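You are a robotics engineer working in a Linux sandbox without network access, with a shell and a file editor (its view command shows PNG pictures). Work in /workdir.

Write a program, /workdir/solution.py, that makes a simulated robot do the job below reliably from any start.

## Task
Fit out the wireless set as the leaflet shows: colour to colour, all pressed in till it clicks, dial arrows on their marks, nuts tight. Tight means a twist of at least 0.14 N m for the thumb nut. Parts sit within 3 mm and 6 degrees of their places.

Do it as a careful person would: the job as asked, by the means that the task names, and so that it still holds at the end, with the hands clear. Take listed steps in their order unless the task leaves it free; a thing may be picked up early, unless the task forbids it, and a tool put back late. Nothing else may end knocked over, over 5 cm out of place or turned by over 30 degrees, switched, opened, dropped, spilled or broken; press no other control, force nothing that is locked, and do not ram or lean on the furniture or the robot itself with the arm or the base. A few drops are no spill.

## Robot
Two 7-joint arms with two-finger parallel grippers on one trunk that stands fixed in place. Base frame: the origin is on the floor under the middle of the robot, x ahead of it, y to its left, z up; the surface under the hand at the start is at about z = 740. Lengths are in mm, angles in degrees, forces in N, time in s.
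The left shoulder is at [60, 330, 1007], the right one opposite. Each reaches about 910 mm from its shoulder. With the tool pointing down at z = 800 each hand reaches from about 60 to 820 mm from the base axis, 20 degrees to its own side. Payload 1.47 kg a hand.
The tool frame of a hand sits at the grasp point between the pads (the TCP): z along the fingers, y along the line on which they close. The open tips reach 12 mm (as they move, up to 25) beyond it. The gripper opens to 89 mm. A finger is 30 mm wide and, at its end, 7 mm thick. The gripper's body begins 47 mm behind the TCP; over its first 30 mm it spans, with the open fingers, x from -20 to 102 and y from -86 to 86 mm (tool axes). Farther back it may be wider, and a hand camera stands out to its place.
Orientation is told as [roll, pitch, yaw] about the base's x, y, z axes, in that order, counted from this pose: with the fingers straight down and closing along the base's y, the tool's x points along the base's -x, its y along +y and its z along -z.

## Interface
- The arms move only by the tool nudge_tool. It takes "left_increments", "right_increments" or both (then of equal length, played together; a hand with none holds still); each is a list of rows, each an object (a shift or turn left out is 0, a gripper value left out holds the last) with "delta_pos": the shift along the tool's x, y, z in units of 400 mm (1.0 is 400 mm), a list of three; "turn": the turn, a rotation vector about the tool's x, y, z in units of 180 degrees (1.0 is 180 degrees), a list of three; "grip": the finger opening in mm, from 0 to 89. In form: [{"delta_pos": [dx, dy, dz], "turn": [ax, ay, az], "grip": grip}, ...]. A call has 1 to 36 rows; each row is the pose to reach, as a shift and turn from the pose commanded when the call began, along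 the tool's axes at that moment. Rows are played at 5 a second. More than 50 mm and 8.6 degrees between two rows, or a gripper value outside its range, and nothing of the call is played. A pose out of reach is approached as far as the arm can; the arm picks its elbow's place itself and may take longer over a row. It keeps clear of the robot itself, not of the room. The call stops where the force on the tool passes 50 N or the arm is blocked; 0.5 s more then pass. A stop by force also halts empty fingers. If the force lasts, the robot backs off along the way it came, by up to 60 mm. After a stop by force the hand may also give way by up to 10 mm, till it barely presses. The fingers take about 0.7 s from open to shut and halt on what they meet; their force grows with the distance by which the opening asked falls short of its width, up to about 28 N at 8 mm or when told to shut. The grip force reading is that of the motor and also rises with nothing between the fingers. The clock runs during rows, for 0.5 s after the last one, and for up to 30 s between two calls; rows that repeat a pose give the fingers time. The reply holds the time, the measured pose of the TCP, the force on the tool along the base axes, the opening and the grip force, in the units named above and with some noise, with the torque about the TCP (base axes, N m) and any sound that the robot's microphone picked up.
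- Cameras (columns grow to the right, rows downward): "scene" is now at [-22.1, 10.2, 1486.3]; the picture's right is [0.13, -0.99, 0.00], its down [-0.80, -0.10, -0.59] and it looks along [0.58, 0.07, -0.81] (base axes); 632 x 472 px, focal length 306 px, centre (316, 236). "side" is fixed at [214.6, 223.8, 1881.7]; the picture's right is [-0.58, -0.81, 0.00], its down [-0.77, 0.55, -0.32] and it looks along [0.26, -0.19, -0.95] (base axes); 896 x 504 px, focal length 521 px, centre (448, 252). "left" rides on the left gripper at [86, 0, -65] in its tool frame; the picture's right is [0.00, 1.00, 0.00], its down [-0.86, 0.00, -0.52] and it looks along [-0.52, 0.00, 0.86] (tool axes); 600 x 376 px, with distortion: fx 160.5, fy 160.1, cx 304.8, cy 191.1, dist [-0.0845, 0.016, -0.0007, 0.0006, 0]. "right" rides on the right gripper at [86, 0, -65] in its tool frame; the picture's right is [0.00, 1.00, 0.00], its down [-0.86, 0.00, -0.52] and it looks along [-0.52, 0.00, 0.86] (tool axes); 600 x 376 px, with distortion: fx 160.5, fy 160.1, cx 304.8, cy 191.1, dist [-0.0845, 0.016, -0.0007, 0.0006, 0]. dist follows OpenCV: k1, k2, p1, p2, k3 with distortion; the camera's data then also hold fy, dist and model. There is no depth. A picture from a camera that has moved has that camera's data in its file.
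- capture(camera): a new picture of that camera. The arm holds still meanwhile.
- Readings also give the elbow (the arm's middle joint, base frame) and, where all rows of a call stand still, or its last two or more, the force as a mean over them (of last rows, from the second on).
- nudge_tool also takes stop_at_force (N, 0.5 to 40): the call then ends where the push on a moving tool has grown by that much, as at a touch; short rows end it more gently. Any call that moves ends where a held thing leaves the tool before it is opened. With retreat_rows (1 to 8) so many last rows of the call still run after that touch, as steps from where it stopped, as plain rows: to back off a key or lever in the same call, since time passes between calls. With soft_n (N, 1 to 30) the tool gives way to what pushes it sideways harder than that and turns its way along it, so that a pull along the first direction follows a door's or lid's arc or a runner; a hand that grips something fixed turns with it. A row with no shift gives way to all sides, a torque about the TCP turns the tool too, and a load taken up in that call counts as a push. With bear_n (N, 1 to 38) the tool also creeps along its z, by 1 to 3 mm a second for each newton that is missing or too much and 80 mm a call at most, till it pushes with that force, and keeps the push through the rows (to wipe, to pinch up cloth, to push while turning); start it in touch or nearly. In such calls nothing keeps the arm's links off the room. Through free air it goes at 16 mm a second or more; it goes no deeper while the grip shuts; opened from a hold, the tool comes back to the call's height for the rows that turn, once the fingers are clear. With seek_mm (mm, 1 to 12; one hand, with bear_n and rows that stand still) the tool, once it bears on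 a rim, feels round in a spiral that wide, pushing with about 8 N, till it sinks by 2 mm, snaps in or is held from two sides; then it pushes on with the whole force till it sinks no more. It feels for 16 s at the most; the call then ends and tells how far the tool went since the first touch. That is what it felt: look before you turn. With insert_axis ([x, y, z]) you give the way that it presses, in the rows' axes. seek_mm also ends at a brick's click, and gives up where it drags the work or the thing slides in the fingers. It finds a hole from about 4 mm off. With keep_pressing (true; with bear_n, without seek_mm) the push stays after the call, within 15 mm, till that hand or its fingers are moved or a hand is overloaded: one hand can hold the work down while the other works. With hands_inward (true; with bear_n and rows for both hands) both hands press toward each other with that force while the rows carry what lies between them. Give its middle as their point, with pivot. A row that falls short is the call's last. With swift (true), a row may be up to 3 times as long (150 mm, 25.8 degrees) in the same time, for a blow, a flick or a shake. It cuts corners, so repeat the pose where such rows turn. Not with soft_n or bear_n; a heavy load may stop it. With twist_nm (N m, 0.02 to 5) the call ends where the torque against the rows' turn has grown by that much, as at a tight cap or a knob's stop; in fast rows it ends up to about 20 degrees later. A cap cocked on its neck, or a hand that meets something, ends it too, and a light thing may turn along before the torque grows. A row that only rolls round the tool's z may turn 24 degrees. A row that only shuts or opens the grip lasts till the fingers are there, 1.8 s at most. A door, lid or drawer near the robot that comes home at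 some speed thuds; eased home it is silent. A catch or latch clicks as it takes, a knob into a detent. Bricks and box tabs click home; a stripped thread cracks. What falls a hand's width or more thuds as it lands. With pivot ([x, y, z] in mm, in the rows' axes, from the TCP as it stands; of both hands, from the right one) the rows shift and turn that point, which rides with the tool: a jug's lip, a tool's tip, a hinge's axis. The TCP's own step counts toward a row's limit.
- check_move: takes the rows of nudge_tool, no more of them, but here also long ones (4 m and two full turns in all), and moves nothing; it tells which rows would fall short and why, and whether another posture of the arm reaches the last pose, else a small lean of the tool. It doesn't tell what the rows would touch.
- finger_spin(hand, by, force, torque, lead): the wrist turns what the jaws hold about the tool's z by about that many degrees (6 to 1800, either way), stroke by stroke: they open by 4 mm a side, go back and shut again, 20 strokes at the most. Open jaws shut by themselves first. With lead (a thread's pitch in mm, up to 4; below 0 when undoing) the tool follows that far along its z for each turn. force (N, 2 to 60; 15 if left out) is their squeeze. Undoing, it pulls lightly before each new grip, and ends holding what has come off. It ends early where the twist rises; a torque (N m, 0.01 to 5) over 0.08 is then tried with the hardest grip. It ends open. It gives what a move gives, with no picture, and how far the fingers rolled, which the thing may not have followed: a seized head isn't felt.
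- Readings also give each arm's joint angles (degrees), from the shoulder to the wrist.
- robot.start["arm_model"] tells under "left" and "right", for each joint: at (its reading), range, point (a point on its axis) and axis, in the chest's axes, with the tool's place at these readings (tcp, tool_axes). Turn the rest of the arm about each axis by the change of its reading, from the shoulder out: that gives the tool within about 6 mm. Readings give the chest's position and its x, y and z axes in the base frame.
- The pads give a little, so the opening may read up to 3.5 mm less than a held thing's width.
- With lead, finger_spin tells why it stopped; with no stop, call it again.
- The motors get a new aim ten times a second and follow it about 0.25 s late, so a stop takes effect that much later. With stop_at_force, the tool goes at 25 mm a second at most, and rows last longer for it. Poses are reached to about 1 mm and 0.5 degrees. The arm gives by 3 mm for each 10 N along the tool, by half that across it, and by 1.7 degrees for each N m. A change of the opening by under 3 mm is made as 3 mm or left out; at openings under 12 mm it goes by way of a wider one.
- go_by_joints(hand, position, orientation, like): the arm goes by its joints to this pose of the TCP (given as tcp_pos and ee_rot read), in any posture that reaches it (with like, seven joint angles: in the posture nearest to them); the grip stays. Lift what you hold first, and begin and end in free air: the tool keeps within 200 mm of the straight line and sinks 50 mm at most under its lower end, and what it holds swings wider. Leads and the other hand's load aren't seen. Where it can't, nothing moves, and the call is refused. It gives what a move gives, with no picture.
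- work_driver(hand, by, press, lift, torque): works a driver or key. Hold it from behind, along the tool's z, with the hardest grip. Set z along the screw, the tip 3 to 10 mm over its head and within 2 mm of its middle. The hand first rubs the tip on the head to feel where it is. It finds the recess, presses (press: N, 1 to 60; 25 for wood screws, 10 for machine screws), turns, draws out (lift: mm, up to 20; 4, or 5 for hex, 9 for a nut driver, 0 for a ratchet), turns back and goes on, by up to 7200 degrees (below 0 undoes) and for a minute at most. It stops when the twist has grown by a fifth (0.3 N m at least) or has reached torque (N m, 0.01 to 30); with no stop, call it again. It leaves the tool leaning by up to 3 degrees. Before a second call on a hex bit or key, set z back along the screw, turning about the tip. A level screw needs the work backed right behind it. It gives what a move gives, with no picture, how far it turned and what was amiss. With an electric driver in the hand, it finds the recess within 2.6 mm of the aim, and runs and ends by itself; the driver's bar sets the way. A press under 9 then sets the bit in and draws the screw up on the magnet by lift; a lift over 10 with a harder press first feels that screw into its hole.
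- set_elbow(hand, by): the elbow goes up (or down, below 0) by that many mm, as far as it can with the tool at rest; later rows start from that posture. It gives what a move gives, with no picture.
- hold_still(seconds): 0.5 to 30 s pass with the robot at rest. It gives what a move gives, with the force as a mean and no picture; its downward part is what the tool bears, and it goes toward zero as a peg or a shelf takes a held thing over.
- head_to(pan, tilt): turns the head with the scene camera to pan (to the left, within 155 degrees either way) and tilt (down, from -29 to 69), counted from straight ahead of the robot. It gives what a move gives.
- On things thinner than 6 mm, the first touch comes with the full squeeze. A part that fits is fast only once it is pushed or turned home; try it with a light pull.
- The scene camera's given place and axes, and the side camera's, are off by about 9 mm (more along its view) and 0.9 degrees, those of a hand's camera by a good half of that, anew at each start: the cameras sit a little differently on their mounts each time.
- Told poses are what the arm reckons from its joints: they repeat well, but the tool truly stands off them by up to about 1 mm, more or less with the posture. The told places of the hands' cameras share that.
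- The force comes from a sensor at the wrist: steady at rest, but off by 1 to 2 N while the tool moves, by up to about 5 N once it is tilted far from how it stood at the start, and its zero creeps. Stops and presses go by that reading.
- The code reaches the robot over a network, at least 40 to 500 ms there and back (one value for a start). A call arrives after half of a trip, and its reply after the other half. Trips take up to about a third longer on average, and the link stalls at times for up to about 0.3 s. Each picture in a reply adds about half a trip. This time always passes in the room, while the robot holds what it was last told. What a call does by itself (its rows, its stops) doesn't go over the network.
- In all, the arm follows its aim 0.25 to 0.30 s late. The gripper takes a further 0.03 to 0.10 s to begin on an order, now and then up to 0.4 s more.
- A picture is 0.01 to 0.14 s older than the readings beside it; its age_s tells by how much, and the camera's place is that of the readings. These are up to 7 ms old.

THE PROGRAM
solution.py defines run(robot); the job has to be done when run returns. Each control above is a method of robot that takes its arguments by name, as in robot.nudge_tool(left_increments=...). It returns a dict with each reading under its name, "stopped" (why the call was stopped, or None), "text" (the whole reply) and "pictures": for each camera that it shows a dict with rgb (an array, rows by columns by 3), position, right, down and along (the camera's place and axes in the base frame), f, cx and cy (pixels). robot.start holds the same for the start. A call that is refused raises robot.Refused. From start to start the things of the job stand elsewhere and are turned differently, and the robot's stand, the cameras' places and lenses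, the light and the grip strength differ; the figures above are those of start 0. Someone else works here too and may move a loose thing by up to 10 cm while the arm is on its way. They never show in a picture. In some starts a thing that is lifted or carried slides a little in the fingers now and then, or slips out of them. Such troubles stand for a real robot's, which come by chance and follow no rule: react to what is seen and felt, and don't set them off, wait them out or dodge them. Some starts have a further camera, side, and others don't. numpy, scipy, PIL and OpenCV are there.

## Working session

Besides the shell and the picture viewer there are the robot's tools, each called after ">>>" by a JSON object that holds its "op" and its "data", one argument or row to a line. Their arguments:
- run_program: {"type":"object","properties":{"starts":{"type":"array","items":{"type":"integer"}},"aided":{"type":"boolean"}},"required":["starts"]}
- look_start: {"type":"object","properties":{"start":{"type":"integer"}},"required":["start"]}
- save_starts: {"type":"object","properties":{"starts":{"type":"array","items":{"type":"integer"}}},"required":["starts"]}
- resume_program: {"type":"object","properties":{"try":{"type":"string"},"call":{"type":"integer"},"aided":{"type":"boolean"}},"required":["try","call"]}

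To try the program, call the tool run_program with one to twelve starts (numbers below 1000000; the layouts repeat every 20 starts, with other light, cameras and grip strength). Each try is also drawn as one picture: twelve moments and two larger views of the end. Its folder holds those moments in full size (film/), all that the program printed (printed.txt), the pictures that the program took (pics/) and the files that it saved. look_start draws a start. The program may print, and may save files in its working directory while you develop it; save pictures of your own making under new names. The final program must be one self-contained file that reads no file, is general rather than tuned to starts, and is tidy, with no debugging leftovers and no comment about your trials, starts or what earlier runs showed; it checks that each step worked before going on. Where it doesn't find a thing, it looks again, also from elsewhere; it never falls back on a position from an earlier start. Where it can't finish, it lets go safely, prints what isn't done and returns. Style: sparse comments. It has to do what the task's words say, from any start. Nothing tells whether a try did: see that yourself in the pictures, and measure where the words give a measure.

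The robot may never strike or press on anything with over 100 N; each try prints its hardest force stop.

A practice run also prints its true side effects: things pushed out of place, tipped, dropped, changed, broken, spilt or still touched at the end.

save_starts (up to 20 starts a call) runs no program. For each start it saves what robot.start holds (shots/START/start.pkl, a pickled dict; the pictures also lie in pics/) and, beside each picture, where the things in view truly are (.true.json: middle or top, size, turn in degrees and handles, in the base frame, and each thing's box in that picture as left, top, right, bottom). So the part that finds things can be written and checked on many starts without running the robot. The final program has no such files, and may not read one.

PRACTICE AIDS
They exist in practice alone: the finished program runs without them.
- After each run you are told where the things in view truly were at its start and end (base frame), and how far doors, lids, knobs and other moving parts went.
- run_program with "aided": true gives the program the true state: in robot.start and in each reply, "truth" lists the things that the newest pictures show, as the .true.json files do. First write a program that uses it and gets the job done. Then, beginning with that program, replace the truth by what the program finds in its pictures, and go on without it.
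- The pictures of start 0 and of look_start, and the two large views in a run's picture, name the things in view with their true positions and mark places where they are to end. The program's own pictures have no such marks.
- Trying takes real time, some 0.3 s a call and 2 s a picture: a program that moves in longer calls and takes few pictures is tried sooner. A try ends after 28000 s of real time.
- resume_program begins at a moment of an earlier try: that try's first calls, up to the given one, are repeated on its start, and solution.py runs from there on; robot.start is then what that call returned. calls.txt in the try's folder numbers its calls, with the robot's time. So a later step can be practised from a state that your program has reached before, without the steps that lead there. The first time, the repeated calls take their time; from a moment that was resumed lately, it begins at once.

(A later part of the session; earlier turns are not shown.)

>>> {"op": "run_program", "data": {
  "starts": [400,402,405,406,407,409,410,411,412,414,415,419],
  "aided": true
}}

```text
start 400: the program ran to its end; ended at 4001 s after 2230 calls; force stops 2, the hardest at 51 N; side effects: wireless valve on the floor; picture: runs/012_start400/film.png
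truly, at the start (base frame, mm): wireless case middle [508.0, 53.0, 792.0], turned 90.0 degrees; copper link middle [440.0, -250.0, 766.0], turned -90.0 degrees; thumb nut middle [365.0, 408.0, 747.0], turned 150.0 degrees; thumb nut middle [611.0, 492.0, 763.0], turned -133.0 degrees; resistor cartridge middle [504.0, -305.0, 766.0], turned -90.0 degrees; small knob middle [356.0, -215.0, 751.0], turned -126.0 degrees; small knob middle [366.0, -330.0, 751.0], turned 70.0 degrees; tuning dial middle [578.0, -248.0, 767.0], turned 24.0 degrees; tuning dial middle [511.0, -394.0, 751.0], turned 64.0 degrees; red plug middle [512.0, 601.0, 747.0], turned 6.0 degrees; yellow plug middle [439.0, 574.0, 747.0], turned 122.0 degrees; blue plug middle [552.0, 255.0, 747.0], turned -94.0 degrees; green coil middle [680.0, -250.0, 792.0], turned -90.0 degrees; red coil middle [680.0, -312.0, 788.0], turned -90.0 degrees; cream coil middle [714.0, 98.0, 749.0], turned 29.0 degrees; silver valve middle [594.0, 405.0, 775.0], turned -72.0 degrees
truly, at the end (base frame, mm): wireless case middle [508.0, 54.0, 792.0], turned 90.0 degrees; copper link middle [504.0, 179.0, 829.0], turned -92.0 degrees; thumb nut middle [503.0, 144.0, 839.0], turned 100.0 degrees; thumb nut middle [504.0, 214.0, 839.0], turned -141.0 degrees; resistor cartridge middle [503.0, 75.0, 828.0], turned 90.0 degrees; small knob middle [584.0, 216.0, 832.0], turned 11.0 degrees; small knob middle [582.0, 8.0, 832.0], turned -6.0 degrees; tuning dial middle [583.0, 153.0, 832.0], turned 91.0 degrees; tuning dial middle [583.0, 78.0, 832.0], turned 89.0 degrees; red plug middle [581.0, -112.0, 838.0], turned 123.0 degrees; yellow plug middle [582.0, -77.0, 838.0], turned 102.0 degrees; blue plug middle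 [552.0, 255.0, 747.0], turned -94.0 degrees; green coil middle [501.0, -101.0, 867.0], turned -91.0 degrees; red coil middle [502.0, -41.0, 863.0], turned 90.0 degrees; cream coil middle [502.0, 19.0, 860.0], turned -90.0 degrees; silver valve middle [481.0, -1036.0, 19.0], turned -81.0 degrees
pick])
  File "solution.py", line 1782, in peek
    return [arm.capture()]
            ~~~~~~~~~~~^^
  File "solution.py", line 2480, in capture
    v = _capture(self); v.n = STATE['n']; VIEWS[v.n] = (self.hand, v.tool, self.width)
  File "solution.py", line 1154, in capture
    reply = self.robot.capture(camera=self.hand)
  File "solution.py", line 2405, in f
    if STATE['t'] > 4000: raise RuntimeError('too long')
                          ^^^^^^^^^^^^^^^^^^^^^^^^^^^^^^
RuntimeError: too long

start 402: the program ran to its end; ended at 3756 s after 2144 calls; force stops 0; side effects: wireless valve broken; wireless valve broken; picture: runs/012_start402/film.png
truly, at the start (base frame, mm): wireless case middle [493.0, 178.0, 792.0], turned 84.0 degrees; copper link middle [440.0, -150.0, 766.0], turned -90.0 degrees; thumb nut middle [464.0, 513.0, 763.0], turned -76.0 degrees; thumb nut middle [562.0, 652.0, 747.0], turned 100.0 degrees; resistor cartridge middle [503.0, -205.0, 766.0], turned -90.0 degrees; small knob middle [675.0, 73.0, 751.0], turned -100.0 degrees; small knob middle [712.0, -22.0, 751.0], turned 132.0 degrees; tuning dial middle [654.0, -295.0, 751.0], turned -18.0 degrees; tuning dial middle [568.0, -252.0, 765.0], turned 179.0 degrees; red plug middle [695.0, 312.0, 747.0], turned 15.0 degrees; yellow plug middle [698.0, 640.0, 747.0], turned 123.0 degrees; blue plug middle [505.0, 642.0, 747.0], turned 163.0 degrees; green coil middle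 [680.0, -150.0, 792.0], turned -90.0 degrees; red coil middle [680.0, -212.0, 788.0], turned -90.0 degrees; cream coil middle [695.0, 162.0, 749.0], turned -53.0 degrees; silver valve middle [611.0, 656.0, 759.0], turned 147.0 degrees
truly, at the end (base frame, mm): wireless case middle [493.0, 178.0, 792.0], turned 84.0 degrees; copper link middle [501.0, 302.0, 829.0], turned -96.0 degrees; thumb nut middle [498.0, 268.0, 839.0], turned -117.0 degrees; thumb nut middle [505.0, 338.0, 839.0], turned -3.0 degrees; resistor cartridge middle [490.0, 201.0, 829.0], turned 84.0 degrees; small knob middle [562.0, 125.0, 832.0], turned -73.0 degrees; small knob middle [585.0, 332.0, 832.0], turned 166.0 degrees; tuning dial middle [570.0, 195.0, 832.0], turned 84.0 degrees; tuning dial middle [578.0, 269.0, 832.0], turned 83.0 degrees; red plug middle [549.0, 6.0, 838.0], turned 169.0 degrees; yellow plug middle [553.0, 41.0, 838.0], turned 71.0 degrees; blue plug middle [557.0, 76.0, 839.0], turned 116.0 degrees; green coil middle [471.0, 25.0, 867.0], turned -96.0 degrees; red coil middle [477.0, 84.0, 863.0], turned 83.0 degrees; cream coil middle [484.0, 144.0, 860.0], turned -97.0 degrees; silver valve middle [-10291.0, 4671.0, -59963.0], turned -152.0 degrees
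Not done: silver valve
Not done: orange valve

start 405: the program ran to its end; ended at 4002 s after 2001 calls; force stops 0; side effects: none; picture: runs/012_start405/film.png
truly, at the start (base frame, mm): wireless case middle [645.0, 130.0, 792.0], turned -90.0 degrees; copper link middle [499.0, -204.0, 766.0], turned -86.0 degrees; thumb nut middle [411.0, 403.0, 747.0], turned 59.0 degrees; thumb nut middle [415.0, 491.0, 747.0], turned 107.0 degrees; resistor cartridge middle [567.0, -254.0, 766.0], turned -86.0 degrees; small knob middle [685.0, -108.0, 767.0], turned -102.0 degrees; small knob middle [621.0, -349.0, 751.0], turned 1.0 degrees; tuning dial middle [629.0, -232.0, 767.0], turned -75.0 degrees; tuning dial middle [474.0, -12.0, 751.0], turned 169.0 degrees; red plug middle [465.0, 158.0, 747.0], turned -96.0 degrees; yellow plug middle [465.0, 353.0, 747.0], turned -131.0 degrees; blue plug middle [458.0, 295.0, 747.0], turned 125.0 degrees; green coil middle [739.0, -186.0, 792.0], turned -86.0 degrees; red coil middle [743.0, -248.0, 788.0], turned -86.0 degrees; cream coil middle [431.0, -221.0, 749.0], turned 90.0 degrees; silver valve middle [572.0, 590.0, 759.0], turned 124.0 degrees
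truly, at the end (base frame, mm): wireless case middle [644.0, 130.0, 792.0], turned -90.0 degrees; copper link middle [649.0, 6.0, 829.0], turned -90.0 degrees; thumb nut middle [649.0, 40.0, 839.0], turned 18.0 degrees; thumb nut middle [649.0, -30.0, 839.0], turned 134.0 degrees; resistor cartridge middle [649.0, 108.0, 828.0], turned -90.0 degrees; small knob middle [569.0, -33.0, 832.0], turned -71.0 degrees; small knob middle [568.0, 175.0, 832.0], turned 57.0 degrees; tuning dial middle [569.0, 30.0, 832.0], turned -91.0 degrees; tuning dial middle [569.0, 105.0, 832.0], turned -90.0 degrees; red plug middle [568.0, 295.0, 838.0], turned -158.0 degrees; yellow plug middle [568.0, 260.0, 838.0], turned 27.0 degrees; blue plug middle [568.0, 225.0, 838.0], turned -86.0 degrees; green coil middle [648.0, 285.0, 867.0], turned -91.0 degrees; red coil middle [648.0, 225.0, 863.0], turned -90.0 degrees; cream coil middle [648.0, 165.0, 860.0], turned 90.0 degrees; silver valve middle [723.0, 265.0, 865.0], turned -88.0 degrees
nd=self.hand, position=tool[:3, 3].tolist(), orientation=to_angles(tool[:3, :3]), like=q.tolist())
    ~~~~~~~~~^^^^^^^^^^^^^^^^^^^^^^^^^^^^^^^^^^^^^^^^^^^^^^^^^^^^^^^^^^^^^^^^^^^^^^^^^^^^^^^^^^^^^^^^^^^^^^^^^^^^^^^^^^^^^^^^^^^^^
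  File "solution.py", line 1141, in call
    reply = getattr(self.robot, control)(**arguments)
  File "solution.py", line 2405, in f
    if STATE['t'] > 4000: raise RuntimeError('too long')
                          ^^^^^^^^^^^^^^^^^^^^^^^^^^^^^^
RuntimeError: too long

start 406: the program ran to its end; ended at 3943 s after 2167 calls; force stops 0; side effects: none; picture: runs/012_start406/film.png
truly, at the start (base frame, mm): wireless case middle [487.0, 92.0, 792.0], turned 88.0 degrees; copper link middle [388.0, -271.0, 766.0], turned -91.0 degrees; thumb nut middle [365.0, 458.0, 763.0], turned -121.0 degrees; thumb nut middle [313.0, 162.0, 747.0], turned 85.0 degrees; resistor cartridge middle [451.0, -327.0, 766.0], turned -91.0 degrees; small knob middle [622.0, -384.0, 751.0], turned -94.0 degrees; small knob middle [452.0, -397.0, 752.0], turned -11.0 degrees; tuning dial middle [534.0, -225.0, 767.0], turned -126.0 degrees; tuning dial middle [540.0, -409.0, 751.0], turned -114.0 degrees; red plug middle [487.0, 554.0, 747.0], turned 61.0 degrees; yellow plug middle [668.0, 76.0, 747.0], turned -77.0 degrees; blue plug middle [312.0, 374.0, 747.0], turned -168.0 degrees; green coil middle [628.0, -274.0, 792.0], turned -91.0 degrees; red coil middle [627.0, -336.0, 788.0], turned -91.0 degrees; cream coil middle [668.0, -121.0, 749.0], turned -59.0 degrees; silver valve middle [404.0, 545.0, 759.0], turned -73.0 degrees
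truly, at the end (base frame, mm): wireless case middle [473.0, 100.0, 792.0], turned 93.0 degrees; copper link middle [462.0, 225.0, 829.0], turned -87.0 degrees; thumb nut middle [464.0, 189.0, 839.0], turned -88.0 degrees; thumb nut middle [461.0, 259.0, 839.0], turned 143.0 degrees; resistor cartridge middle [467.0, 122.0, 828.0], turned -87.0 degrees; small knob middle [550.0, 58.0, 832.0], turned -62.0 degrees; small knob middle [541.0, 266.0, 832.0], turned 21.0 degrees; tuning dial middle [547.0, 128.0, 832.0], turned 93.0 degrees; tuning dial middle [543.0, 203.0, 832.0], turned 93.0 degrees; red plug middle [556.0, -62.0, 838.0], turned 140.0 degrees; yellow plug middle [554.0, -27.0, 839.0], turned 36.0 degrees; blue plug middle [552.0, 8.0, 838.0], turned 87.0 degrees; green coil middle [475.0, -55.0, 867.0], turned 93.0 degrees; red coil middle [472.0, 4.0, 863.0], turned -87.0 degrees; cream coil middle [470.0, 64.0, 860.0], turned 93.0 degrees; silver valve middle [403.0, -39.0, 865.0], turned 93.0 degrees

start 407: the program ran to its end; ended at 4000 s after 2126 calls; force stops 1, the hardest at 50 N; side effects: none; picture: runs/012_start407/film.png
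truly, at the start (base frame, mm): wireless case middle [495.0, 230.0, 792.0], turned -90.0 degrees; copper link middle [326.0, -90.0, 766.0], turned -92.0 degrees; thumb nut middle [332.0, 268.0, 747.0], turned 100.0 degrees; thumb nut middle [267.0, 347.0, 747.0], turned 120.0 degrees; resistor cartridge middle [388.0, -147.0, 766.0], turned -92.0 degrees; small knob middle [310.0, 77.0, 751.0], turned 80.0 degrees; small knob middle [409.0, -228.0, 751.0], turned -24.0 degrees; tuning dial middle [412.0, -32.0, 767.0], turned 17.0 degrees; tuning dial middle [291.0, -200.0, 762.0], turned -133.0 degrees; red plug middle [326.0, 192.0, 747.0], turned -59.0 degrees; yellow plug middle [607.0, 434.0, 747.0], turned 81.0 degrees; blue plug middle [620.0, 679.0, 747.0], turned -159.0 degrees; green coil middle [566.0, -98.0, 792.0], turned -92.0 degrees; red coil middle [564.0, -160.0, 788.0], turned -92.0 degrees; cream coil middle [568.0, -36.0, 784.0], turned -92.0 degrees; silver valve middle [322.0, 672.0, 766.0], turned 124.0 degrees
truly, at the end (base frame, mm): wireless case middle [495.0, 230.0, 792.0], turned -90.0 degrees; copper link middle [500.0, 106.0, 829.0], turned -91.0 degrees; thumb nut middle [500.0, 140.0, 839.0], turned 0.0 degrees; thumb nut middle [500.0, 70.0, 839.0], turned 102.0 degrees; resistor cartridge middle [500.0, 209.0, 828.0], turned 90.0 degrees; small knob middle [420.0, 275.0, 832.0], turned 112.0 degrees; small knob middle [420.0, 67.0, 832.0], turned -5.0 degrees; tuning dial middle [420.0, 205.0, 832.0], turned -88.0 degrees; tuning dial middle [420.0, 130.0, 832.0], turned -91.0 degrees; red plug middle [420.0, 395.0, 838.0], turned -123.0 degrees; yellow plug middle [652.0, 471.0, 750.0], turned 130.0 degrees; blue plug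 middle [420.0, 325.0, 838.0], turned -105.0 degrees; green coil middle [500.0, 385.0, 867.0], turned -90.0 degrees; red coil middle [500.0, 325.0, 863.0], turned 90.0 degrees; cream coil middle [500.0, 265.0, 860.0], turned -90.0 degrees; silver valve middle [355.0, -74.0, 775.0], turned -157.0 degrees
nd=self.hand, position=tool[:3, 3].tolist(), orientation=to_angles(tool[:3, :3]), like=q.tolist())
    ~~~~~~~~~^^^^^^^^^^^^^^^^^^^^^^^^^^^^^^^^^^^^^^^^^^^^^^^^^^^^^^^^^^^^^^^^^^^^^^^^^^^^^^^^^^^^^^^^^^^^^^^^^^^^^^^^^^^^^^^^^^^^^
  File "solution.py", line 1141, in call
    reply = getattr(self.robot, control)(**arguments)
  File "solution.py", line 2405, in f
    if STATE['t'] > 4000: raise RuntimeError('too long')
                          ^^^^^^^^^^^^^^^^^^^^^^^^^^^^^^
RuntimeError: too long

start 409: the program ran to its end; ended at 4014 s after 1937 calls; force stops 0; side effects: wireless valve is still touched; picture: runs/012_start409/film.png
truly, at the start (base frame, mm): wireless case middle [578.0, 36.0, 792.0], turned -92.0 degrees; copper link middle [438.0, -295.0, 766.0], turned -91.0 degrees; thumb nut middle [424.0, 277.0, 763.0], turned 37.0 degrees; thumb nut middle [367.0, 372.0, 747.0], turned -120.0 degrees; resistor cartridge middle [501.0, -351.0, 766.0], turned -91.0 degrees; small knob middle [388.0, -212.0, 751.0], turned 12.0 degrees; small knob middle [379.0, -19.0, 751.0], turned -123.0 degrees; tuning dial middle [563.0, -235.0, 767.0], turned -90.0 degrees; tuning dial middle [684.0, -222.0, 767.0], turned 135.0 degrees; red plug middle [363.0, 286.0, 747.0], turned -134.0 degrees; yellow plug middle [579.0, 510.0, 747.0], turned 48.0 degrees; blue plug middle [520.0, 524.0, 747.0], turned -72.0 degrees; green coil middle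 [678.0, -298.0, 792.0], turned -91.0 degrees; red coil middle [678.0, -360.0, 788.0], turned -91.0 degrees; cream coil middle [694.0, -421.0, 749.0], turned -16.0 degrees; silver valve middle [486.0, 420.0, 775.0], turned -111.0 degrees
truly, at the end (base frame, mm): wireless case middle [578.0, 36.0, 792.0], turned -92.0 degrees; copper link middle [579.0, -90.0, 829.0], turned -91.0 degrees; thumb nut middle [581.0, -54.0, 839.0], turned 41.0 degrees; thumb nut middle [579.0, -124.0, 839.0], turned 10.0 degrees; resistor cartridge middle [582.0, 13.0, 828.0], turned -92.0 degrees; small knob middle [504.0, 83.0, 832.0], turned 74.0 degrees; small knob middle [499.0, -125.0, 832.0], turned -128.0 degrees; tuning dial middle [502.0, 13.0, 832.0], turned -91.0 degrees; tuning dial middle [500.0, -62.0, 832.0], turned -93.0 degrees; red plug middle [508.0, 203.0, 838.0], turned -71.0 degrees; yellow plug middle [507.0, 168.0, 838.0], turned 154.0 degrees; blue plug middle [506.0, 133.0, 838.0], turned 11.0 degrees; green coil middle [587.0, 191.0, 867.0], turned -91.0 degrees; red coil middle [586.0, 131.0, 863.0], turned -92.0 degrees; cream coil middle [584.0, 71.0, 860.0], turned -92.0 degrees; silver valve middle [660.0, -10.0, 871.0], turned -105.0 degrees
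.py", line 1179, in nudge
    self.call("nudge_tool", **{f"{self.hand}_increments": self.rows(targets, grip, step)}, **options)
    ~~~~~~~~~^^^^^^^^^^^^^^^^^^^^^^^^^^^^^^^^^^^^^^^^^^^^^^^^^^^^^^^^^^^^^^^^^^^^^^^^^^^^^^^^^^^^^^^^
  File "solution.py", line 1141, in call
    reply = getattr(self.robot, control)(**arguments)
  File "solution.py", line 2405, in f
    if STATE['t'] > 4000: raise RuntimeError('too long')
                          ^^^^^^^^^^^^^^^^^^^^^^^^^^^^^^
RuntimeError: too long

start 410: the program ran to its end; ended at 4002 s after 2008 calls; force stops 1, the hardest at 53 N; side effects: none; picture: runs/012_start410/film.png
truly, at the start (base frame, mm): wireless case middle [595.0, 30.0, 792.0], turned -90.0 degrees; copper link middle [439.0, -283.0, 766.0], turned -99.0 degrees; thumb nut middle [412.0, 449.0, 763.0], turned -143.0 degrees; thumb nut middle [567.0, 446.0, 763.0], turned -56.0 degrees; resistor cartridge middle [493.0, -348.0, 766.0], turned -99.0 degrees; small knob middle [430.0, -110.0, 751.0], turned 47.0 degrees; small knob middle [429.0, -12.0, 751.0], turned -106.0 degrees; tuning dial middle [415.0, -389.0, 763.0], turned -116.0 degrees; tuning dial middle [599.0, -290.0, 767.0], turned 171.0 degrees; red plug middle [592.0, 243.0, 747.0], turned -24.0 degrees; yellow plug middle [407.0, 141.0, 747.0], turned -160.0 degrees; blue plug middle [378.0, 443.0, 747.0], turned 163.0 degrees; green coil middle [676.0, -322.0, 792.0], turned -99.0 degrees; red coil middle [666.0, -384.0, 788.0], turned -99.0 degrees; cream coil middle [647.0, -194.0, 772.0], turned -107.0 degrees; silver valve middle [628.0, 475.0, 766.0], turned 123.0 degrees
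truly, at the end (base frame, mm): wireless case middle [595.0, 30.0, 792.0], turned -90.0 degrees; copper link middle [599.0, -94.0, 829.0], turned -90.0 degrees; thumb nut middle [600.0, -130.0, 839.0], turned 85.0 degrees; thumb nut middle [600.0, -60.0, 839.0], turned -64.0 degrees; resistor cartridge middle [600.0, 8.0, 828.0], turned 90.0 degrees; small knob middle [520.0, -133.0, 832.0], turned 28.0 degrees; small knob middle [520.0, 75.0, 832.0], turned -91.0 degrees; tuning dial middle [520.0, -70.0, 832.0], turned -91.0 degrees; tuning dial middle [520.0, 5.0, 832.0], turned -90.0 degrees; red plug middle [520.0, 195.0, 838.0], turned 90.0 degrees; yellow plug middle [520.0, 160.0, 838.0], turned -41.0 degrees; blue plug middle [520.0, 125.0, 838.0], turned 167.0 degrees; green coil middle [600.0, 185.0, 867.0], turned -90.0 degrees; red coil middle [600.0, 125.0, 863.0], turned -90.0 degrees; cream coil middle [600.0, 65.0, 860.0], turned -90.0 degrees; silver valve middle [675.0, 165.0, 865.0], turned -95.0 degrees
nd=self.hand, position=tool[:3, 3].tolist(), orientation=to_angles(tool[:3, :3]), like=q.tolist())
    ~~~~~~~~~^^^^^^^^^^^^^^^^^^^^^^^^^^^^^^^^^^^^^^^^^^^^^^^^^^^^^^^^^^^^^^^^^^^^^^^^^^^^^^^^^^^^^^^^^^^^^^^^^^^^^^^^^^^^^^^^^^^^^
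  File "solution.py", line 1141, in call
    reply = getattr(self.robot, control)(**arguments)
  File "solution.py", line 2405, in f
    if STATE['t'] > 4000: raise RuntimeError('too long')
                          ^^^^^^^^^^^^^^^^^^^^^^^^^^^^^^
RuntimeError: too long

start 411: the program ran to its end; ended at 4001 s after 2094 calls; force stops 1, the hardest at 61 N; side effects: wireless valve is still touched; picture: runs/012_start411/film.png
truly, at the start (base frame, mm): wireless case middle [645.0, 180.0, 792.0], turned -90.0 degrees; copper link middle [482.0, -159.0, 766.0], turned -101.0 degrees; thumb nut middle [439.0, 442.0, 747.0], turned 47.0 degrees; thumb nut middle [528.0, 509.0, 763.0], turned 165.0 degrees; resistor cartridge middle [533.0, -225.0, 766.0], turned -101.0 degrees; small knob middle [680.0, -63.0, 752.0], turned 174.0 degrees; small knob middle [464.0, 20.0, 751.0], turned 81.0 degrees; tuning dial middle [472.0, -66.0, 767.0], turned -14.0 degrees; tuning dial middle [620.0, -206.0, 767.0], turned 12.0 degrees; red plug middle [589.0, 395.0, 747.0], turned 18.0 degrees; yellow plug middle [464.0, 190.0, 747.0], turned 117.0 degrees; blue plug middle [478.0, 643.0, 747.0], turned -75.0 degrees; green coil middle [717.0, -204.0, 792.0], turned -101.0 degrees; red coil middle [706.0, -265.0, 788.0], turned -101.0 degrees; cream coil middle [471.0, 101.0, 749.0], turned 62.0 degrees; silver valve middle [563.0, 678.0, 759.0], turned -6.0 degrees
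truly, at the end (base frame, mm): wireless case middle [645.0, 180.0, 792.0], turned -90.0 degrees; copper link middle [651.0, 56.0, 829.0], turned -90.0 degrees; thumb nut middle [650.0, 90.0, 839.0], turned -52.0 degrees; thumb nut middle [650.0, 20.0, 839.0], turned 150.0 degrees; resistor cartridge middle [650.0, 159.0, 828.0], turned -90.0 degrees; small knob middle [570.0, 17.0, 832.0], turned -169.0 degrees; small knob middle [570.0, 225.0, 832.0], turned 107.0 degrees; tuning dial middle [570.0, 155.0, 832.0], turned -90.0 degrees; tuning dial middle [570.0, 80.0, 832.0], turned -91.0 degrees; red plug middle [570.0, 345.0, 838.0], turned -103.0 degrees; yellow plug middle [570.0, 310.0, 838.0], turned -62.0 degrees; blue plug middle [570.0, 275.0, 839.0], turned 178.0 degrees; green coil middle [650.0, 335.0, 867.0], turned -90.0 degrees; red coil middle [650.0, 275.0, 863.0], turned -90.0 degrees; cream coil middle [650.0, 215.0, 860.0], turned -89.0 degrees; silver valve middle [478.0, 568.0, 775.0], turned -73.0 degrees
pick])
  File "solution.py", line 1782, in peek
    return [arm.capture()]
            ~~~~~~~~~~~^^
  File "solution.py", line 2480, in capture
    v = _capture(self); v.n = STATE['n']; VIEWS[v.n] = (self.hand, v.tool, self.width)
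  File "solution.py", line 1154, in capture
    reply = self.robot.capture(camera=self.hand)
  File "solution.py", line 2405, in f
    if STATE['t'] > 4000: raise RuntimeError('too long')
                          ^^^^^^^^^^^^^^^^^^^^^^^^^^^^^^
RuntimeError: too long

start 412: the program ran to its end; ended at 3887 s after 2442 calls; force stops 0; side effects: wireless valve is still touched; picture: runs/012_start412/film.png
truly, at the start (base frame, mm): wireless case middle [445.0, 180.0, 792.0], turned -90.0 degrees; copper link middle [299.0, -135.0, 766.0], turned -90.0 degrees; thumb nut middle [263.0, 297.0, 747.0], turned 124.0 degrees; thumb nut middle [397.0, 533.0, 763.0], turned 151.0 degrees; resistor cartridge middle [363.0, -190.0, 766.0], turned -90.0 degrees; small knob middle [396.0, -277.0, 751.0], turned 27.0 degrees; small knob middle [291.0, 92.0, 751.0], turned -69.0 degrees; tuning dial middle [443.0, -122.0, 767.0], turned -109.0 degrees; tuning dial middle [301.0, -249.0, 761.0], turned 150.0 degrees; red plug middle [545.0, 405.0, 747.0], turned 68.0 degrees; yellow plug middle [244.0, 551.0, 747.0], turned 145.0 degrees; blue plug middle [373.0, 635.0, 747.0], turned 88.0 degrees; green coil middle [539.0, -135.0, 792.0], turned -90.0 degrees; red coil middle [539.0, -197.0, 788.0], turned -90.0 degrees; cream coil middle [506.0, -308.0, 749.0], turned 155.0 degrees; silver valve middle [548.0, 663.0, 759.0], turned -1.0 degrees
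truly, at the end (base frame, mm): wireless case middle [445.0, 180.0, 792.0], turned -90.0 degrees; copper link middle [449.0, 55.0, 829.0], turned -90.0 degrees; thumb nut middle [450.0, 90.0, 839.0], turned -17.0 degrees; thumb nut middle [450.0, 20.0, 839.0], turned 127.0 degrees; resistor cartridge middle [450.0, 158.0, 828.0], turned 90.0 degrees; small knob middle [370.0, 17.0, 832.0], turned 67.0 degrees; small knob middle [370.0, 225.0, 832.0], turned -43.0 degrees; tuning dial middle [370.0, 80.0, 832.0], turned -90.0 degrees; tuning dial middle [370.0, 155.0, 832.0], turned -90.0 degrees; red plug middle [370.0, 345.0, 838.0], turned 4.0 degrees; yellow plug middle [370.0, 310.0, 839.0], turned 131.0 degrees; blue plug middle [370.0, 275.0, 838.0], turned 109.0 degrees; green coil middle [450.0, 335.0, 867.0], turned 90.0 degrees; red coil middle [450.0, 275.0, 863.0], turned -90.0 degrees; cream coil middle [450.0, 215.0, 860.0], turned -90.0 degrees; silver valve middle [525.0, 315.0, 865.0], turned -85.0 degrees
Not done: silver valve

start 414: the program ran to its end; ended at 4002 s after 1893 calls; force stops 0; side effects: wireless valve broken; picture: runs/012_start414/film.png
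truly, at the start (base frame, mm): wireless case middle [651.0, 173.0, 792.0], turned -90.0 degrees; copper link middle [500.0, -135.0, 766.0], turned -90.0 degrees; thumb nut middle [444.0, 584.0, 750.0], turned -146.0 degrees; thumb nut middle [518.0, 652.0, 747.0], turned -82.0 degrees; resistor cartridge middle [563.0, -190.0, 766.0], turned -90.0 degrees; small knob middle [616.0, -195.0, 767.0], turned 146.0 degrees; small knob middle [489.0, -289.0, 751.0], turned 149.0 degrees; tuning dial middle [451.0, 0.0, 751.0], turned 45.0 degrees; tuning dial middle [633.0, -86.0, 767.0], turned 144.0 degrees; red plug middle [594.0, 648.0, 747.0], turned -32.0 degrees; yellow plug middle [430.0, 511.0, 747.0], turned 153.0 degrees; blue plug middle [411.0, 600.0, 747.0], turned 91.0 degrees; green coil middle [740.0, -135.0, 792.0], turned -90.0 degrees; red coil middle [740.0, -197.0, 788.0], turned -90.0 degrees; cream coil middle [657.0, -305.0, 749.0], turned -117.0 degrees; silver valve middle [496.0, 508.0, 775.0], turned 31.0 degrees
truly, at the end (base frame, mm): wireless case middle [651.0, 173.0, 792.0], turned -90.0 degrees; copper link middle [657.0, 48.0, 829.0], turned -89.0 degrees; thumb nut middle [657.0, 13.0, 839.0], turned -68.0 degrees; thumb nut middle [656.0, 83.0, 839.0], turned -108.0 degrees; resistor cartridge middle [656.0, 150.0, 829.0], turned -90.0 degrees; small knob middle [577.0, 9.0, 832.0], turned 173.0 degrees; small knob middle [575.0, 217.0, 832.0], turned 21.0 degrees; tuning dial middle [576.0, 72.0, 832.0], turned -89.0 degrees; tuning dial middle [576.0, 147.0, 832.0], turned -89.0 degrees; red plug middle [575.0, 337.0, 838.0], turned -168.0 degrees; yellow plug middle [575.0, 302.0, 838.0], turned 18.0 degrees; blue plug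 middle [575.0, 267.0, 838.0], turned -165.0 degrees; green coil middle [655.0, 328.0, 867.0], turned -90.0 degrees; red coil middle [655.0, 268.0, 863.0], turned -89.0 degrees; cream coil middle [656.0, 208.0, 860.0], turned -90.0 degrees; silver valve middle [534.0, 385.0, 759.0], turned 136.0 degrees
pick])
  File "solution.py", line 1782, in peek
    return [arm.capture()]
            ~~~~~~~~~~~^^
  File "solution.py", line 2480, in capture
    v = _capture(self); v.n = STATE['n']; VIEWS[v.n] = (self.hand, v.tool, self.width)
  File "solution.py", line 1154, in capture
    reply = self.robot.capture(camera=self.hand)
  File "solution.py", line 2405, in f
    if STATE['t'] > 4000: raise RuntimeError('too long')
                          ^^^^^^^^^^^^^^^^^^^^^^^^^^^^^^
RuntimeError: too long

start 415: the program ran to its end; ended at 4001 s after 1788 calls; force stops 1, the hardest at 52 N; side effects: wireless valve broken; picture: runs/012_start415/film.png
truly, at the start (base frame, mm): wireless case middle [595.0, 180.0, 792.0], turned -90.0 degrees; copper link middle [445.0, -135.0, 766.0], turned -92.0 degrees; thumb nut middle [543.0, 636.0, 747.0], turned 98.0 degrees; thumb nut middle [504.0, 586.0, 763.0], turned 43.0 degrees; resistor cartridge middle [507.0, -193.0, 766.0], turned -92.0 degrees; small knob middle [691.0, -75.0, 767.0], turned 44.0 degrees; small knob middle [546.0, -272.0, 751.0], turned 78.0 degrees; tuning dial middle [404.0, 76.0, 751.0], turned 173.0 degrees; tuning dial middle [664.0, -296.0, 751.0], turned 63.0 degrees; red plug middle [433.0, 189.0, 747.0], turned -55.0 degrees; yellow plug middle [372.0, 524.0, 747.0], turned -139.0 degrees; blue plug middle [581.0, 643.0, 747.0], turned -102.0 degrees; green coil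 middle [685.0, -144.0, 792.0], turned -92.0 degrees; red coil middle [683.0, -206.0, 788.0], turned -92.0 degrees; cream coil middle [533.0, -304.0, 749.0], turned 102.0 degrees; silver valve middle [713.0, 658.0, 759.0], turned 27.0 degrees
truly, at the end (base frame, mm): wireless case middle [606.0, 180.0, 792.0], turned -88.0 degrees; copper link middle [617.0, 56.0, 829.0], turned -88.0 degrees; thumb nut middle [618.0, 21.0, 839.0], turned 106.0 degrees; thumb nut middle [615.0, 91.0, 839.0], turned -45.0 degrees; resistor cartridge middle [612.0, 159.0, 828.0], turned 92.0 degrees; small knob middle [538.0, 14.0, 832.0], turned 45.0 degrees; small knob middle [529.0, 222.0, 832.0], turned -42.0 degrees; tuning dial middle [532.0, 152.0, 832.0], turned -88.0 degrees; tuning dial middle [536.0, 77.0, 832.0], turned -87.0 degrees; red plug middle [524.0, 342.0, 838.0], turned -110.0 degrees; yellow plug middle [526.0, 307.0, 838.0], turned 163.0 degrees; blue plug middle [527.0, 272.0, 839.0], turned -28.0 degrees; green coil middle [605.0, 335.0, 867.0], turned -88.0 degrees; red coil middle [607.0, 276.0, 863.0], turned -88.0 degrees; cream coil middle [610.0, 216.0, 860.0], turned -88.0 degrees; silver valve middle [-10336.0, 4677.0, -59994.0], turned 42.0 degrees
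^^^^^^
  File "solution.py", line 1782, in peek
    return [arm.capture()]
            ~~~~~~~~~~~^^
  File "solution.py", line 2480, in capture
    v = _capture(self); v.n = STATE['n']; VIEWS[v.n] = (self.hand, v.tool, self.width)
  File "solution.py", line 1154, in capture
    reply = self.robot.capture(camera=self.hand)
  File "solution.py", line 2405, in f
    if STATE['t'] > 4000: raise RuntimeError('too long')
                          ^^^^^^^^^^^^^^^^^^^^^^^^^^^^^^
RuntimeError: too long

start 419: the program ran to its end; ended at 4001 s after 2097 calls; force stops 2, the hardest at 53 N; side effects: none; picture: runs/012_start419/film.png
truly, at the start (base frame, mm): wireless case middle [642.0, 144.0, 792.0], turned -89.0 degrees; copper link middle [466.0, -187.0, 766.0], turned -92.0 degrees; thumb nut middle [413.0, 228.0, 747.0], turned 53.0 degrees; thumb nut middle [435.0, 94.0, 747.0], turned -73.0 degrees; resistor cartridge middle [528.0, -244.0, 766.0], turned -92.0 degrees; small knob middle [765.0, -95.0, 751.0], turned -4.0 degrees; small knob middle [480.0, 79.0, 751.0], turned 127.0 degrees; tuning dial middle [738.0, -349.0, 751.0], turned -157.0 degrees; tuning dial middle [614.0, -310.0, 760.0], turned 153.0 degrees; red plug middle [505.0, 566.0, 747.0], turned 92.0 degrees; yellow plug middle [410.0, 432.0, 747.0], turned 142.0 degrees; blue plug middle [423.0, 522.0, 747.0], turned -153.0 degrees; green coil middle [706.0, -194.0, 792.0], turned -92.0 degrees; red coil middle [704.0, -256.0, 788.0], turned -92.0 degrees; cream coil middle [622.0, -75.0, 776.0], turned 89.0 degrees; silver valve middle [496.0, 433.0, 775.0], turned 178.0 degrees
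truly, at the end (base frame, mm): wireless case middle [642.0, 144.0, 792.0], turned -89.0 degrees; copper link middle [650.0, 20.0, 829.0], turned -88.0 degrees; thumb nut middle [651.0, -15.0, 839.0], turned 84.0 degrees; thumb nut middle [649.0, 55.0, 839.0], turned -53.0 degrees; resistor cartridge middle [648.0, 123.0, 828.0], turned 91.0 degrees; small knob middle [571.0, -20.0, 832.0], turned 28.0 degrees; small knob middle [566.0, 188.0, 832.0], turned 145.0 degrees; tuning dial middle [568.0, 118.0, 832.0], turned -89.0 degrees; tuning dial middle [569.0, 43.0, 832.0], turned -88.0 degrees; red plug middle [563.0, 308.0, 838.0], turned -136.0 degrees; yellow plug middle [564.0, 273.0, 838.0], turned 171.0 degrees; blue plug middle [565.0, 238.0, 838.0], turned -81.0 degrees; green coil middle [644.0, 299.0, 867.0], turned -88.0 degrees; red coil middle [645.0, 239.0, 863.0], turned -90.0 degrees; cream coil middle [639.0, 188.0, 840.0], turned -88.0 degrees; silver valve middle [725.0, 101.0, 869.0], turned -83.0 degrees
pick])
  File "solution.py", line 1782, in peek
    return [arm.capture()]
            ~~~~~~~~~~~^^
  File "solution.py", line 2480, in capture
    v = _capture(self); v.n = STATE['n']; VIEWS[v.n] = (self.hand, v.tool, self.width)
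  File "solution.py", line 1154, in capture
    reply = self.robot.capture(camera=self.hand)
  File "solution.py", line 2405, in f
    if STATE['t'] > 4000: raise RuntimeError('too long')
                          ^^^^^^^^^^^^^^^^^^^^^^^^^^^^^^
RuntimeError: too long
```

```bash
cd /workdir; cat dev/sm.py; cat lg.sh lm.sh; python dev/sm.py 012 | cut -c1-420
```

```text
# per-run summary of troubles: python dev/sm.py 010 [start]
import sys,glob,re,collections
for d in sorted(glob.glob(f'/workdir/runs/{sys.argv[1]}_*{sys.argv[2] if len(sys.argv)>2 else ""}')):
    L=open(d+'/log.txt').read().split('\n'); out=[]; cur=None; C=collections.Counter()
    for i,l in enumerate(L,1):
        s=l.strip()
        if l.startswith('> advance'):
            name=l.split('seat ')[-1]; name=name.replace(' valve','V').replace(' plug','P').replace(' coil','C')
            if not out or out[-1][0]!=name or done: out.append([name,[]])
            done=False; rest=False
        m=re.match(r'! (advance|set_arrow) TROUBLE (.*)',l)
        if m:
            t=m.group(2)
            for a,b in (('not where','lost'),('not caught','miss'),('has moved','moved'),("can't be taken",'cant'),('did not go in','notin'),('not fast','loose'),('slipped','slip'),('left the tool','slip'),('no room','noroom'),('no clear','noway'),('out of reach','reach'),('stopped','STOP'),('get there','stray'),("can't meet",'nomeet')):
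                if a in t: t=b; break
            out[-1][1].append(f'{t}@{i}')
        if s.startswith('> lay_down') and l.startswith(' >') and not any(x.startswith('> recover') for x in L[max(0,i-3):i]): out[-1][1].append('rest'); rest=True
        if s.startswith('> press_home'): out[-1][1].append('press')
        if s.startswith('> hand_over'): out[-1][1].append('h')
        if "'seek_mm': 4" in s or "'seek_mm': 5" in s: out[-1][1].append(f'again@{i}')
        if l.startswith('> review'): (out[-1][1] if out else []).append('rv')
        if l.startswith('< advance') and not rest: done=True
        for k in ('REFUSED','STRAYED','~ no clear way','~ out of reach'):
            if s.startswith(k): C[k]+=1
    print(d[-3:],'; '.join(f"{n}:{','.join(t)}" for n,t in out if [x for x in t if x!='h']),dict(C),L[-2][:60])
# lg.sh RUN from to [m] : decisions only (with m: moves too)
f=$(ls -d /workdir/runs/*$1 | tail -1)/log.txt
c() { sed -E "s/stopped in row [0-9]+ \((left|right) hand\): //; s/it sank and bears again, or is held from two sides; the com[a-z]*/SANK/; s/the (left|right) tool went since the first touch://; s/the force on the tool changed by as much as was/FORCE/; s/\[ +/[/g; s/([0-9.]) +/\1 /g; s/stop_at_force/saf/; s/'//g; s/ cpu [0-9.]+//; s/ [0-9]+s$//; s/\. / /g; s/\.\]/]/g; s/F \[-?0(\.[0-9])? -?0(\.[0-9])? -?0(\.[0-9])?\] //"; }
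if [ "$4" = m ]; then grep -n "" $f | sed -n "${2},${3}p" | c | cut -c1-${W:-200}; else grep -n "" $f | sed -n "${2},${3}p" | grep -vE "^[0-9]+: *#[0-9]+ (go_by|nudge).*[0-9]   +[0-9]+s$" | grep -vE "> (size_up|follow_case|best_spin|let_go|study_hold|route|find|sweep|close_on|insert|height_in|press_home|recover|survey|fit_hold|inspect|in_the_way|put_aside|review|lay_down|tighten|seek_near)|< (let_go|advance|sweep|inspect|recover|survey|find |fit_hold|study_hold|review)|STRAYED|REFUSED" | c | cut -c1-${W:-200}; fi
W=230 bash /workdir/lg.sh $1 $2 $3 m | grep -v "go_by\|STRAYED\|REFUSED\|> \(size_up\|fit_hold\|best_spin\|route\|let_go\|study\|find\|sweep\|review\|close_on\|inspect\|recover\|height_in\|press_home\|in_the_way\|put_aside\)\|< \(let_go\|study_hold\|find\|sweep\|recover\|review\|close_on\)" | sed "${4:-s/| T-off[^>]*>/>/g}; s/stopped in row [0-9]* ([a-z]* hand)://; s/row [0-9]* ([a-z]*)://; s/it sank and bears again, or is held from two sides/SANK/; s/\[stops so far[^]]*\]//; s/nudge //" | cut -c1-${C:-175}
400 link:loose@303,loose@349; dial:press; redP:h,press,press,loose@911,press,press,loose@984,press,press,loose@1071,rv,again@1210,slip@1222,h; yellowP:h,rv,rv; blueP:cant@1483,cant@1509,cant@1537,rv,rv,rv,cant@1725,cant@1755,cant@1785,rv,rv,rv,cant@1966,cant@1998,cant@2028,rv,rv,rv,cant@2207; redC:slip@2280,h; silverV:rest,rest,again@2634,again@2637,again@2641,notin@2646,lost@2703,rest,lost@2789,lost@2812,lost@2840 {
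402 link:loose@127; dial:press; redC:slip@914,miss@955,miss@981,rv,h; silverV:rest,again@1314,again@1317,again@1321,notin@1325,rest; blueV:rest; silverV:lost@1618,lost@1649,rv,rv,rv,rv; orangeV:stray@1855,lost@1920,rv,rv,moved@2044,rv,rv,again@2208,again@2212,again@2216,notin@2220,lost@2274,rv,rv,rv,rv,rv {'STRAYED': 23, 'REFUSED': 13, '~ no clear way': 4} END 20:35:57 cpu 283 rss 599 t 3755.7
405 link:loose@267; nut:miss@348; cartridge:miss@535; knob:lost@642; dial:press; greenC:reach@1029,press,loose@1095,lost@1117,rv,rv; creamC:h,press,loose@1378,lost@1408,again@1467,again@1486,notin@1490,rv,miss@1592,miss@1625,slip@1661,rv; silverV:rest; blueV:rest,rest,rest,rest; silverV:rest; orangeV:rest,again@2505,again@2508,again@2511,notin@2515,lost@2583,rest {'~ out of reach': 3, 'STRAYED': 4, 'REFUSED': 25, '~ 
406 knob:lost@354,h; silverV:rest; blueV:rest; silverV:rest,lost@1308,lost@1336,rv,rv,rv,again@1559,again@1562,again@1565,notin@1569,rv,rv,rv,again@1826,again@1829; orangeV:rest,again@2027,again@2031,again@2035,notin@2040,rest,rest,again@2291,again@2295,again@2299,notin@2304,again@2417,again@2420,again@2423,notin@2427,rv,rv,rest {'STRAYED': 26, 'REFUSED': 30, '~ out of reach': 2, '~ no clear way': 3} END 20:44:41 cpu
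407 cartridge:again@430,again@434,again@439,again@456,press; knob:press; dial:press; redP:h,press,press,loose@825; yellowP:cant@889,cant@913,cant@937,rv,rv,slip@1092,cant@1124,cant@1143,rv,cant@1219,cant@1235,cant@1251,rv,cant@1332; blueP:h,press,press,loose@1518; silverV:rest,lost@1776,rest,lost@1866,lost@1891,rest,again@2035,again@2038; blueV:miss@2075; blueV:rest,again@2292,again@2296,again@2300,notin@2305,again@2
409 link:loose@116; knob:press; redP:h,press,press,loose@687; yellowP:h,press,press,loose@847,press,press,loose@919; silverV:rest,rest,again@1372,again@1375,again@1378,notin@1383; blueV:rest,again@1608,again@1612,again@1616,notin@1621,lost@1672,rest,press,press; silverV:press,press,loose@1951,press,press,loose@2046,rv,press,press,loose@2189,press,press,loose@2283,again@2350,again@2354,again@2358,notin@2363,rv,rest,ag
410 nut:slip@158; knob:lost@401; dial:press; yellowP:h,press,press,loose@775; blueP:miss@840,press,press,loose@923; silverV:rest,lost@1181,rest; blueV:rest; silverV:press,press,loose@1586,loose@1653,rv,rv,rv,rv,miss@1856,again@1940,again@1944,again@1948,notin@1953,lost@2013,rv,rest,again@2183,again@2186,again@2190,press,press,loose@2234,press,press,loose@2326,again@2398,again@2401,again@2404,notin@2409,rv,rv {'STRAYE
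411 link:miss@94; cartridge:miss@286,again@336,again@341,again@345,noroom@350,rest,rest,h,noroom@472,rest,rest,rv,miss@593,again@645,again@649,again@653,again@671,notin@676,rest,rest,miss@742,rv,miss@830,miss@864,miss@901,rv,h; redP:slip@1381; redC:noroom@1639,h; silverV:rest,press,press,loose@1934,rest,lost@2020,again@2113,again@2117,again@2121,notin@2126,again@2253,again@2256,again@2259,notin@2264,rv,lost@2376,rest
412 cartridge:again@357; dial:lost@520; blueP:h,press,press,loose@925; silverV:rest,lost@1222,rest,lost@1313,lost@1342,lost@1372,lost@1400,rv,lost@1479,rv,rest,again@1681,again@1684; blueV:rest,again@1843,rv,rv,rv; orangeV:rest,rv; silverV:miss@2217,cant@2240,cant@2263,rv,lost@2339,lost@2364,rv,lost@2446,rv,rv,lost@2579,lost@2606,rv,rv,miss@2753,rv,rv {'STRAYED': 30, 'REFUSED': 80, '~ out of reach': 18, '~ no clear w
414 link:loose@142,lost@168; cartridge:miss@372,noroom@420,rest,rest,noroom@497,rest,rest,rv,h,again@675,again@679,again@683,noroom@688,rest,rest,h; yellowP:h,press,press,loose@1176; greenC:again@1328; redC:reach@1354; silverV:rest,lost@1550,rest,lost@1634,miss@1666,rv,rv,rest,again@1893,again@1896,again@1900,press,press,loose@1947,again@2025,again@2029,again@2033,notin@2037,rest,again@2228,again@2232,again@2235,noti
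415 cartridge:miss@280,again@334,again@338,again@342,noroom@370,rest,rest,miss@426,rv,slip@520,noroom@579,rest,rest,rest,miss@638,rv,miss@724,again@775,again@779,again@782,noroom@801,rest,rest,h; knob:press; dial:noroom@1177,rest,rest,again@1284,again@1305,notin@1310,again@1399,again@1420,notin@1425,rv; silverV:rest,lost@1977,lost@1999,lost@2032; silverV:rest,again@2258,again@2262,again@2265,notin@2269,rv,lost@2370,r
419 cartridge:miss@296,again@344,again@349,again@353,again@369,press,press; dial:press; redP:h,loose@693,lost@715; creamC:lost@1005,miss@1038,miss@1072,rv,press,press; silverV:rest; blueV:rest; silverV:rest,again@1595,again@1598,again@1601,notin@1606,lost@1659,rest,again@1813,again@1817,again@1821,notin@1826,rv,rv,rv,rest,press,press,loose@2149,again@2216,again@2219,again@2222,notin@2226,lost@2283,rv,rest; orangeV:re
```

```bash
cd /workdir && C=210 bash lm.sh 402 1225 1326 "s/xx//"
```

```text
1227:  #910 l t=1895 [501.6 533.9 849.7] [-0 -46 -75] g 43.6
1228:  #911 l t=1896 [501.6 534 849.5] [-0 -46 -75] g 43.6
1229:  #912 l t=1897 [501.5 533.9 837.2] [-0 -46 -75] g 43.6 {saf: 4}  
1230:  #913 l t=1899 [501.8 533.9 832.6] [-0 -46 -75] g 43.6 {saf: 3}  FORCE asked; t 
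1232:   #914 l t=1900 [501.8 533.9 832.6] [-0 -46 -75] g 57.2
1233:   #915 l t=1902 [500.5 539.8 840.9] [-0 -46 -75] g 57.2
1234:   #916 l t=1903 [493.5 562.6 873.2] [-0 -46 -75] g 57.2
1236: < lay_down  left
1237:< advance  <silver valve [503.2 526.6 804 ] z[0 0 100] x-75 s=0.52 | T-off [-2.2 0.4 -2 ] yaw=127.0 tilt=0>
1238:> advance <silver valve [503.2 526.6 804 ] z[0 0 100] x-75 s=0.52 | T-off [-2.2 0.4 -2 ] yaw=127.0 tilt=0> seat silver valve
1240:  #917 l t=1904 [493.7 561.5 873.1] [-0 -46 -75] g 88.8
1247:  < size_up True <silver valve [501.9 525.9 804 ] z[0 0 100] x-60 s=0.36 | T-off [-0.9 1.1 -2 ] yaw=127.0 tilt=0>
1253:  < size_up True <silver valve [502 525.6 804 ] z[0 0 100] x-60 s=0.36 | T-off [-1 1.4 -2 ] yaw=127.0 tilt=0>
1254: < inspect [v919 v922 v925 v928 v931] <silver valve [502 525.6 804 ] z[0 0 100] x-60 s=0.36 | T-off [-1 1.4 -2 ] yaw=127.0 tilt=0>
1257:  < best_spin [[502 525.6 804 ] z[0 0 100] x41 0.40]
1260:  < best_spin [[502 525.6 804 ] z[0 0 100] x40 0.34]
1263: < route move 1.1 [grip left w44 [-0 -0 31.5] z[0 0 -100] x-14] -> [398.9 52.5 867 ] z[0 0 100] x-7 SEAT
1266:  #936 l t=1934 [501.8 525.5 858 ] [0 0 -153] F [0.3 0.2 0 ] g 62.8
1267:  #937 l t=1936 [502.4 525.7 835.5] [0 0 -153] g 62.8 {saf: 7}  
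1268:  #938 l t=1938 [502.4 525.8 835.8] [0 0 -153] F [0 0.2 0 ] g 42.8
1270: #939 l t=1939 [502.8 525.7 848.2] [0 0 -153] g 42.8
1271: #940 l t=1941 [502 525.6 890.6] [0 0 -153] g 42.8
1272: > insert left <silver valve [502 525.6 859.1] z[0 0 100] x40 s=0.36 | T-off [-1 -0.6 -2.1] yaw=127.0 tilt=1> seat silver valve arr(1, 4, 4)
1275:  #943 l t=1947 [398.5 51.8 927 ] [0 -0 160] g 42.8
1278:   < fit_hold [[395.7 52.8 895 ] z[-5 2 100] x-7 0.42 0.36]
1280:   ~ no clear way
1288:   < fit_hold [[399.1 52.2 898.1] z[-2 1 100] x-7 0.45 0.45]
1290:   < best_spin [[399.1 52.2 898.1] z[-2 1 100] x-8 0.65]
1292:  #954 l t=1968 [402.1 51.7 916.4] [-0 -2 161] g 42.8
1293:  #955 l t=1971 [401.9 50.9 902.1] [-0 -1 161] g 42.8 {bear_n: 12, seek_mm: 3}  SANK [ [0.0, -0.1, -7.0]]
1294:  #956 l t=1973 [401.9 50.9 925.4] [-0 -1 161] g 42.8
1296:  #958 l t=1976 [399.6 51.8 925 ] [0 -2 161] F [-0.1 0.2 0 ] g 42.8
1299:   < fit_hold [[399.3 51.8 896.1] z[-1 1 100] x-7 0.43 0.40]
1301:   ~ no clear way
1309:   < fit_hold [[401.1 51.3 895.3] z[3 -1 100] x-7 0.47 0.46]
1311:   < best_spin [[401.1 51.3 895.3] z[3 -1 100] x-8 0.58]
1313:  #969 l t=1996 [398.6 52.6 916.8] [0 0 162] g 42.8
1314:  #970 l t=1999 [399.1 51.5 902 ] [-0 1 162] g 42.8 {bear_n: 12, seek_mm: 4}  SANK [ [-0.4, -0.4, -6.4]]
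1315:  #971 l t=2000 [399.4 51.4 925.7] [0 0 162] g 42.8
1316:  #972 l t=2002 [398.8 52.1 916.9] [0 -0 170] g 42.8
1317:  #973 l t=2020 [397.7 51 901.3] [-1 1 167] F [-0.1 0.1 8.3] g 42.8 {bear_n: 12, seek_mm: 5}  [ [-1.5, -0.6, -7.6]]
1318:  #974 l t=2021 [396.7 52.8 922.1] [-1 0 167] g 42.8
1319:  #975 l t=2022 [397.7 51.5 925.2] [-1 0 167] g 42.8
1320:  #976 l t=2024 [399.1 53.1 916.5] [0 0 153] g 42.8
1321:  #977 l t=2027 [397.8 53.5 904.4] [-0 0 153] F [-0.3 1 0.6] g 42.8 {bear_n: 12, seek_mm: 5}  SANK [ [-1.1, 0.2, -8.4]]
1322:  #978 l t=2029 [397.8 53 925.6] [-0 0 153] g 42.8
1323:  ~ the silver valve did not go in
1324: ! insert TROUBLE the silver valve did not go in
1325:! advance TROUBLE the silver valve did not go in
```

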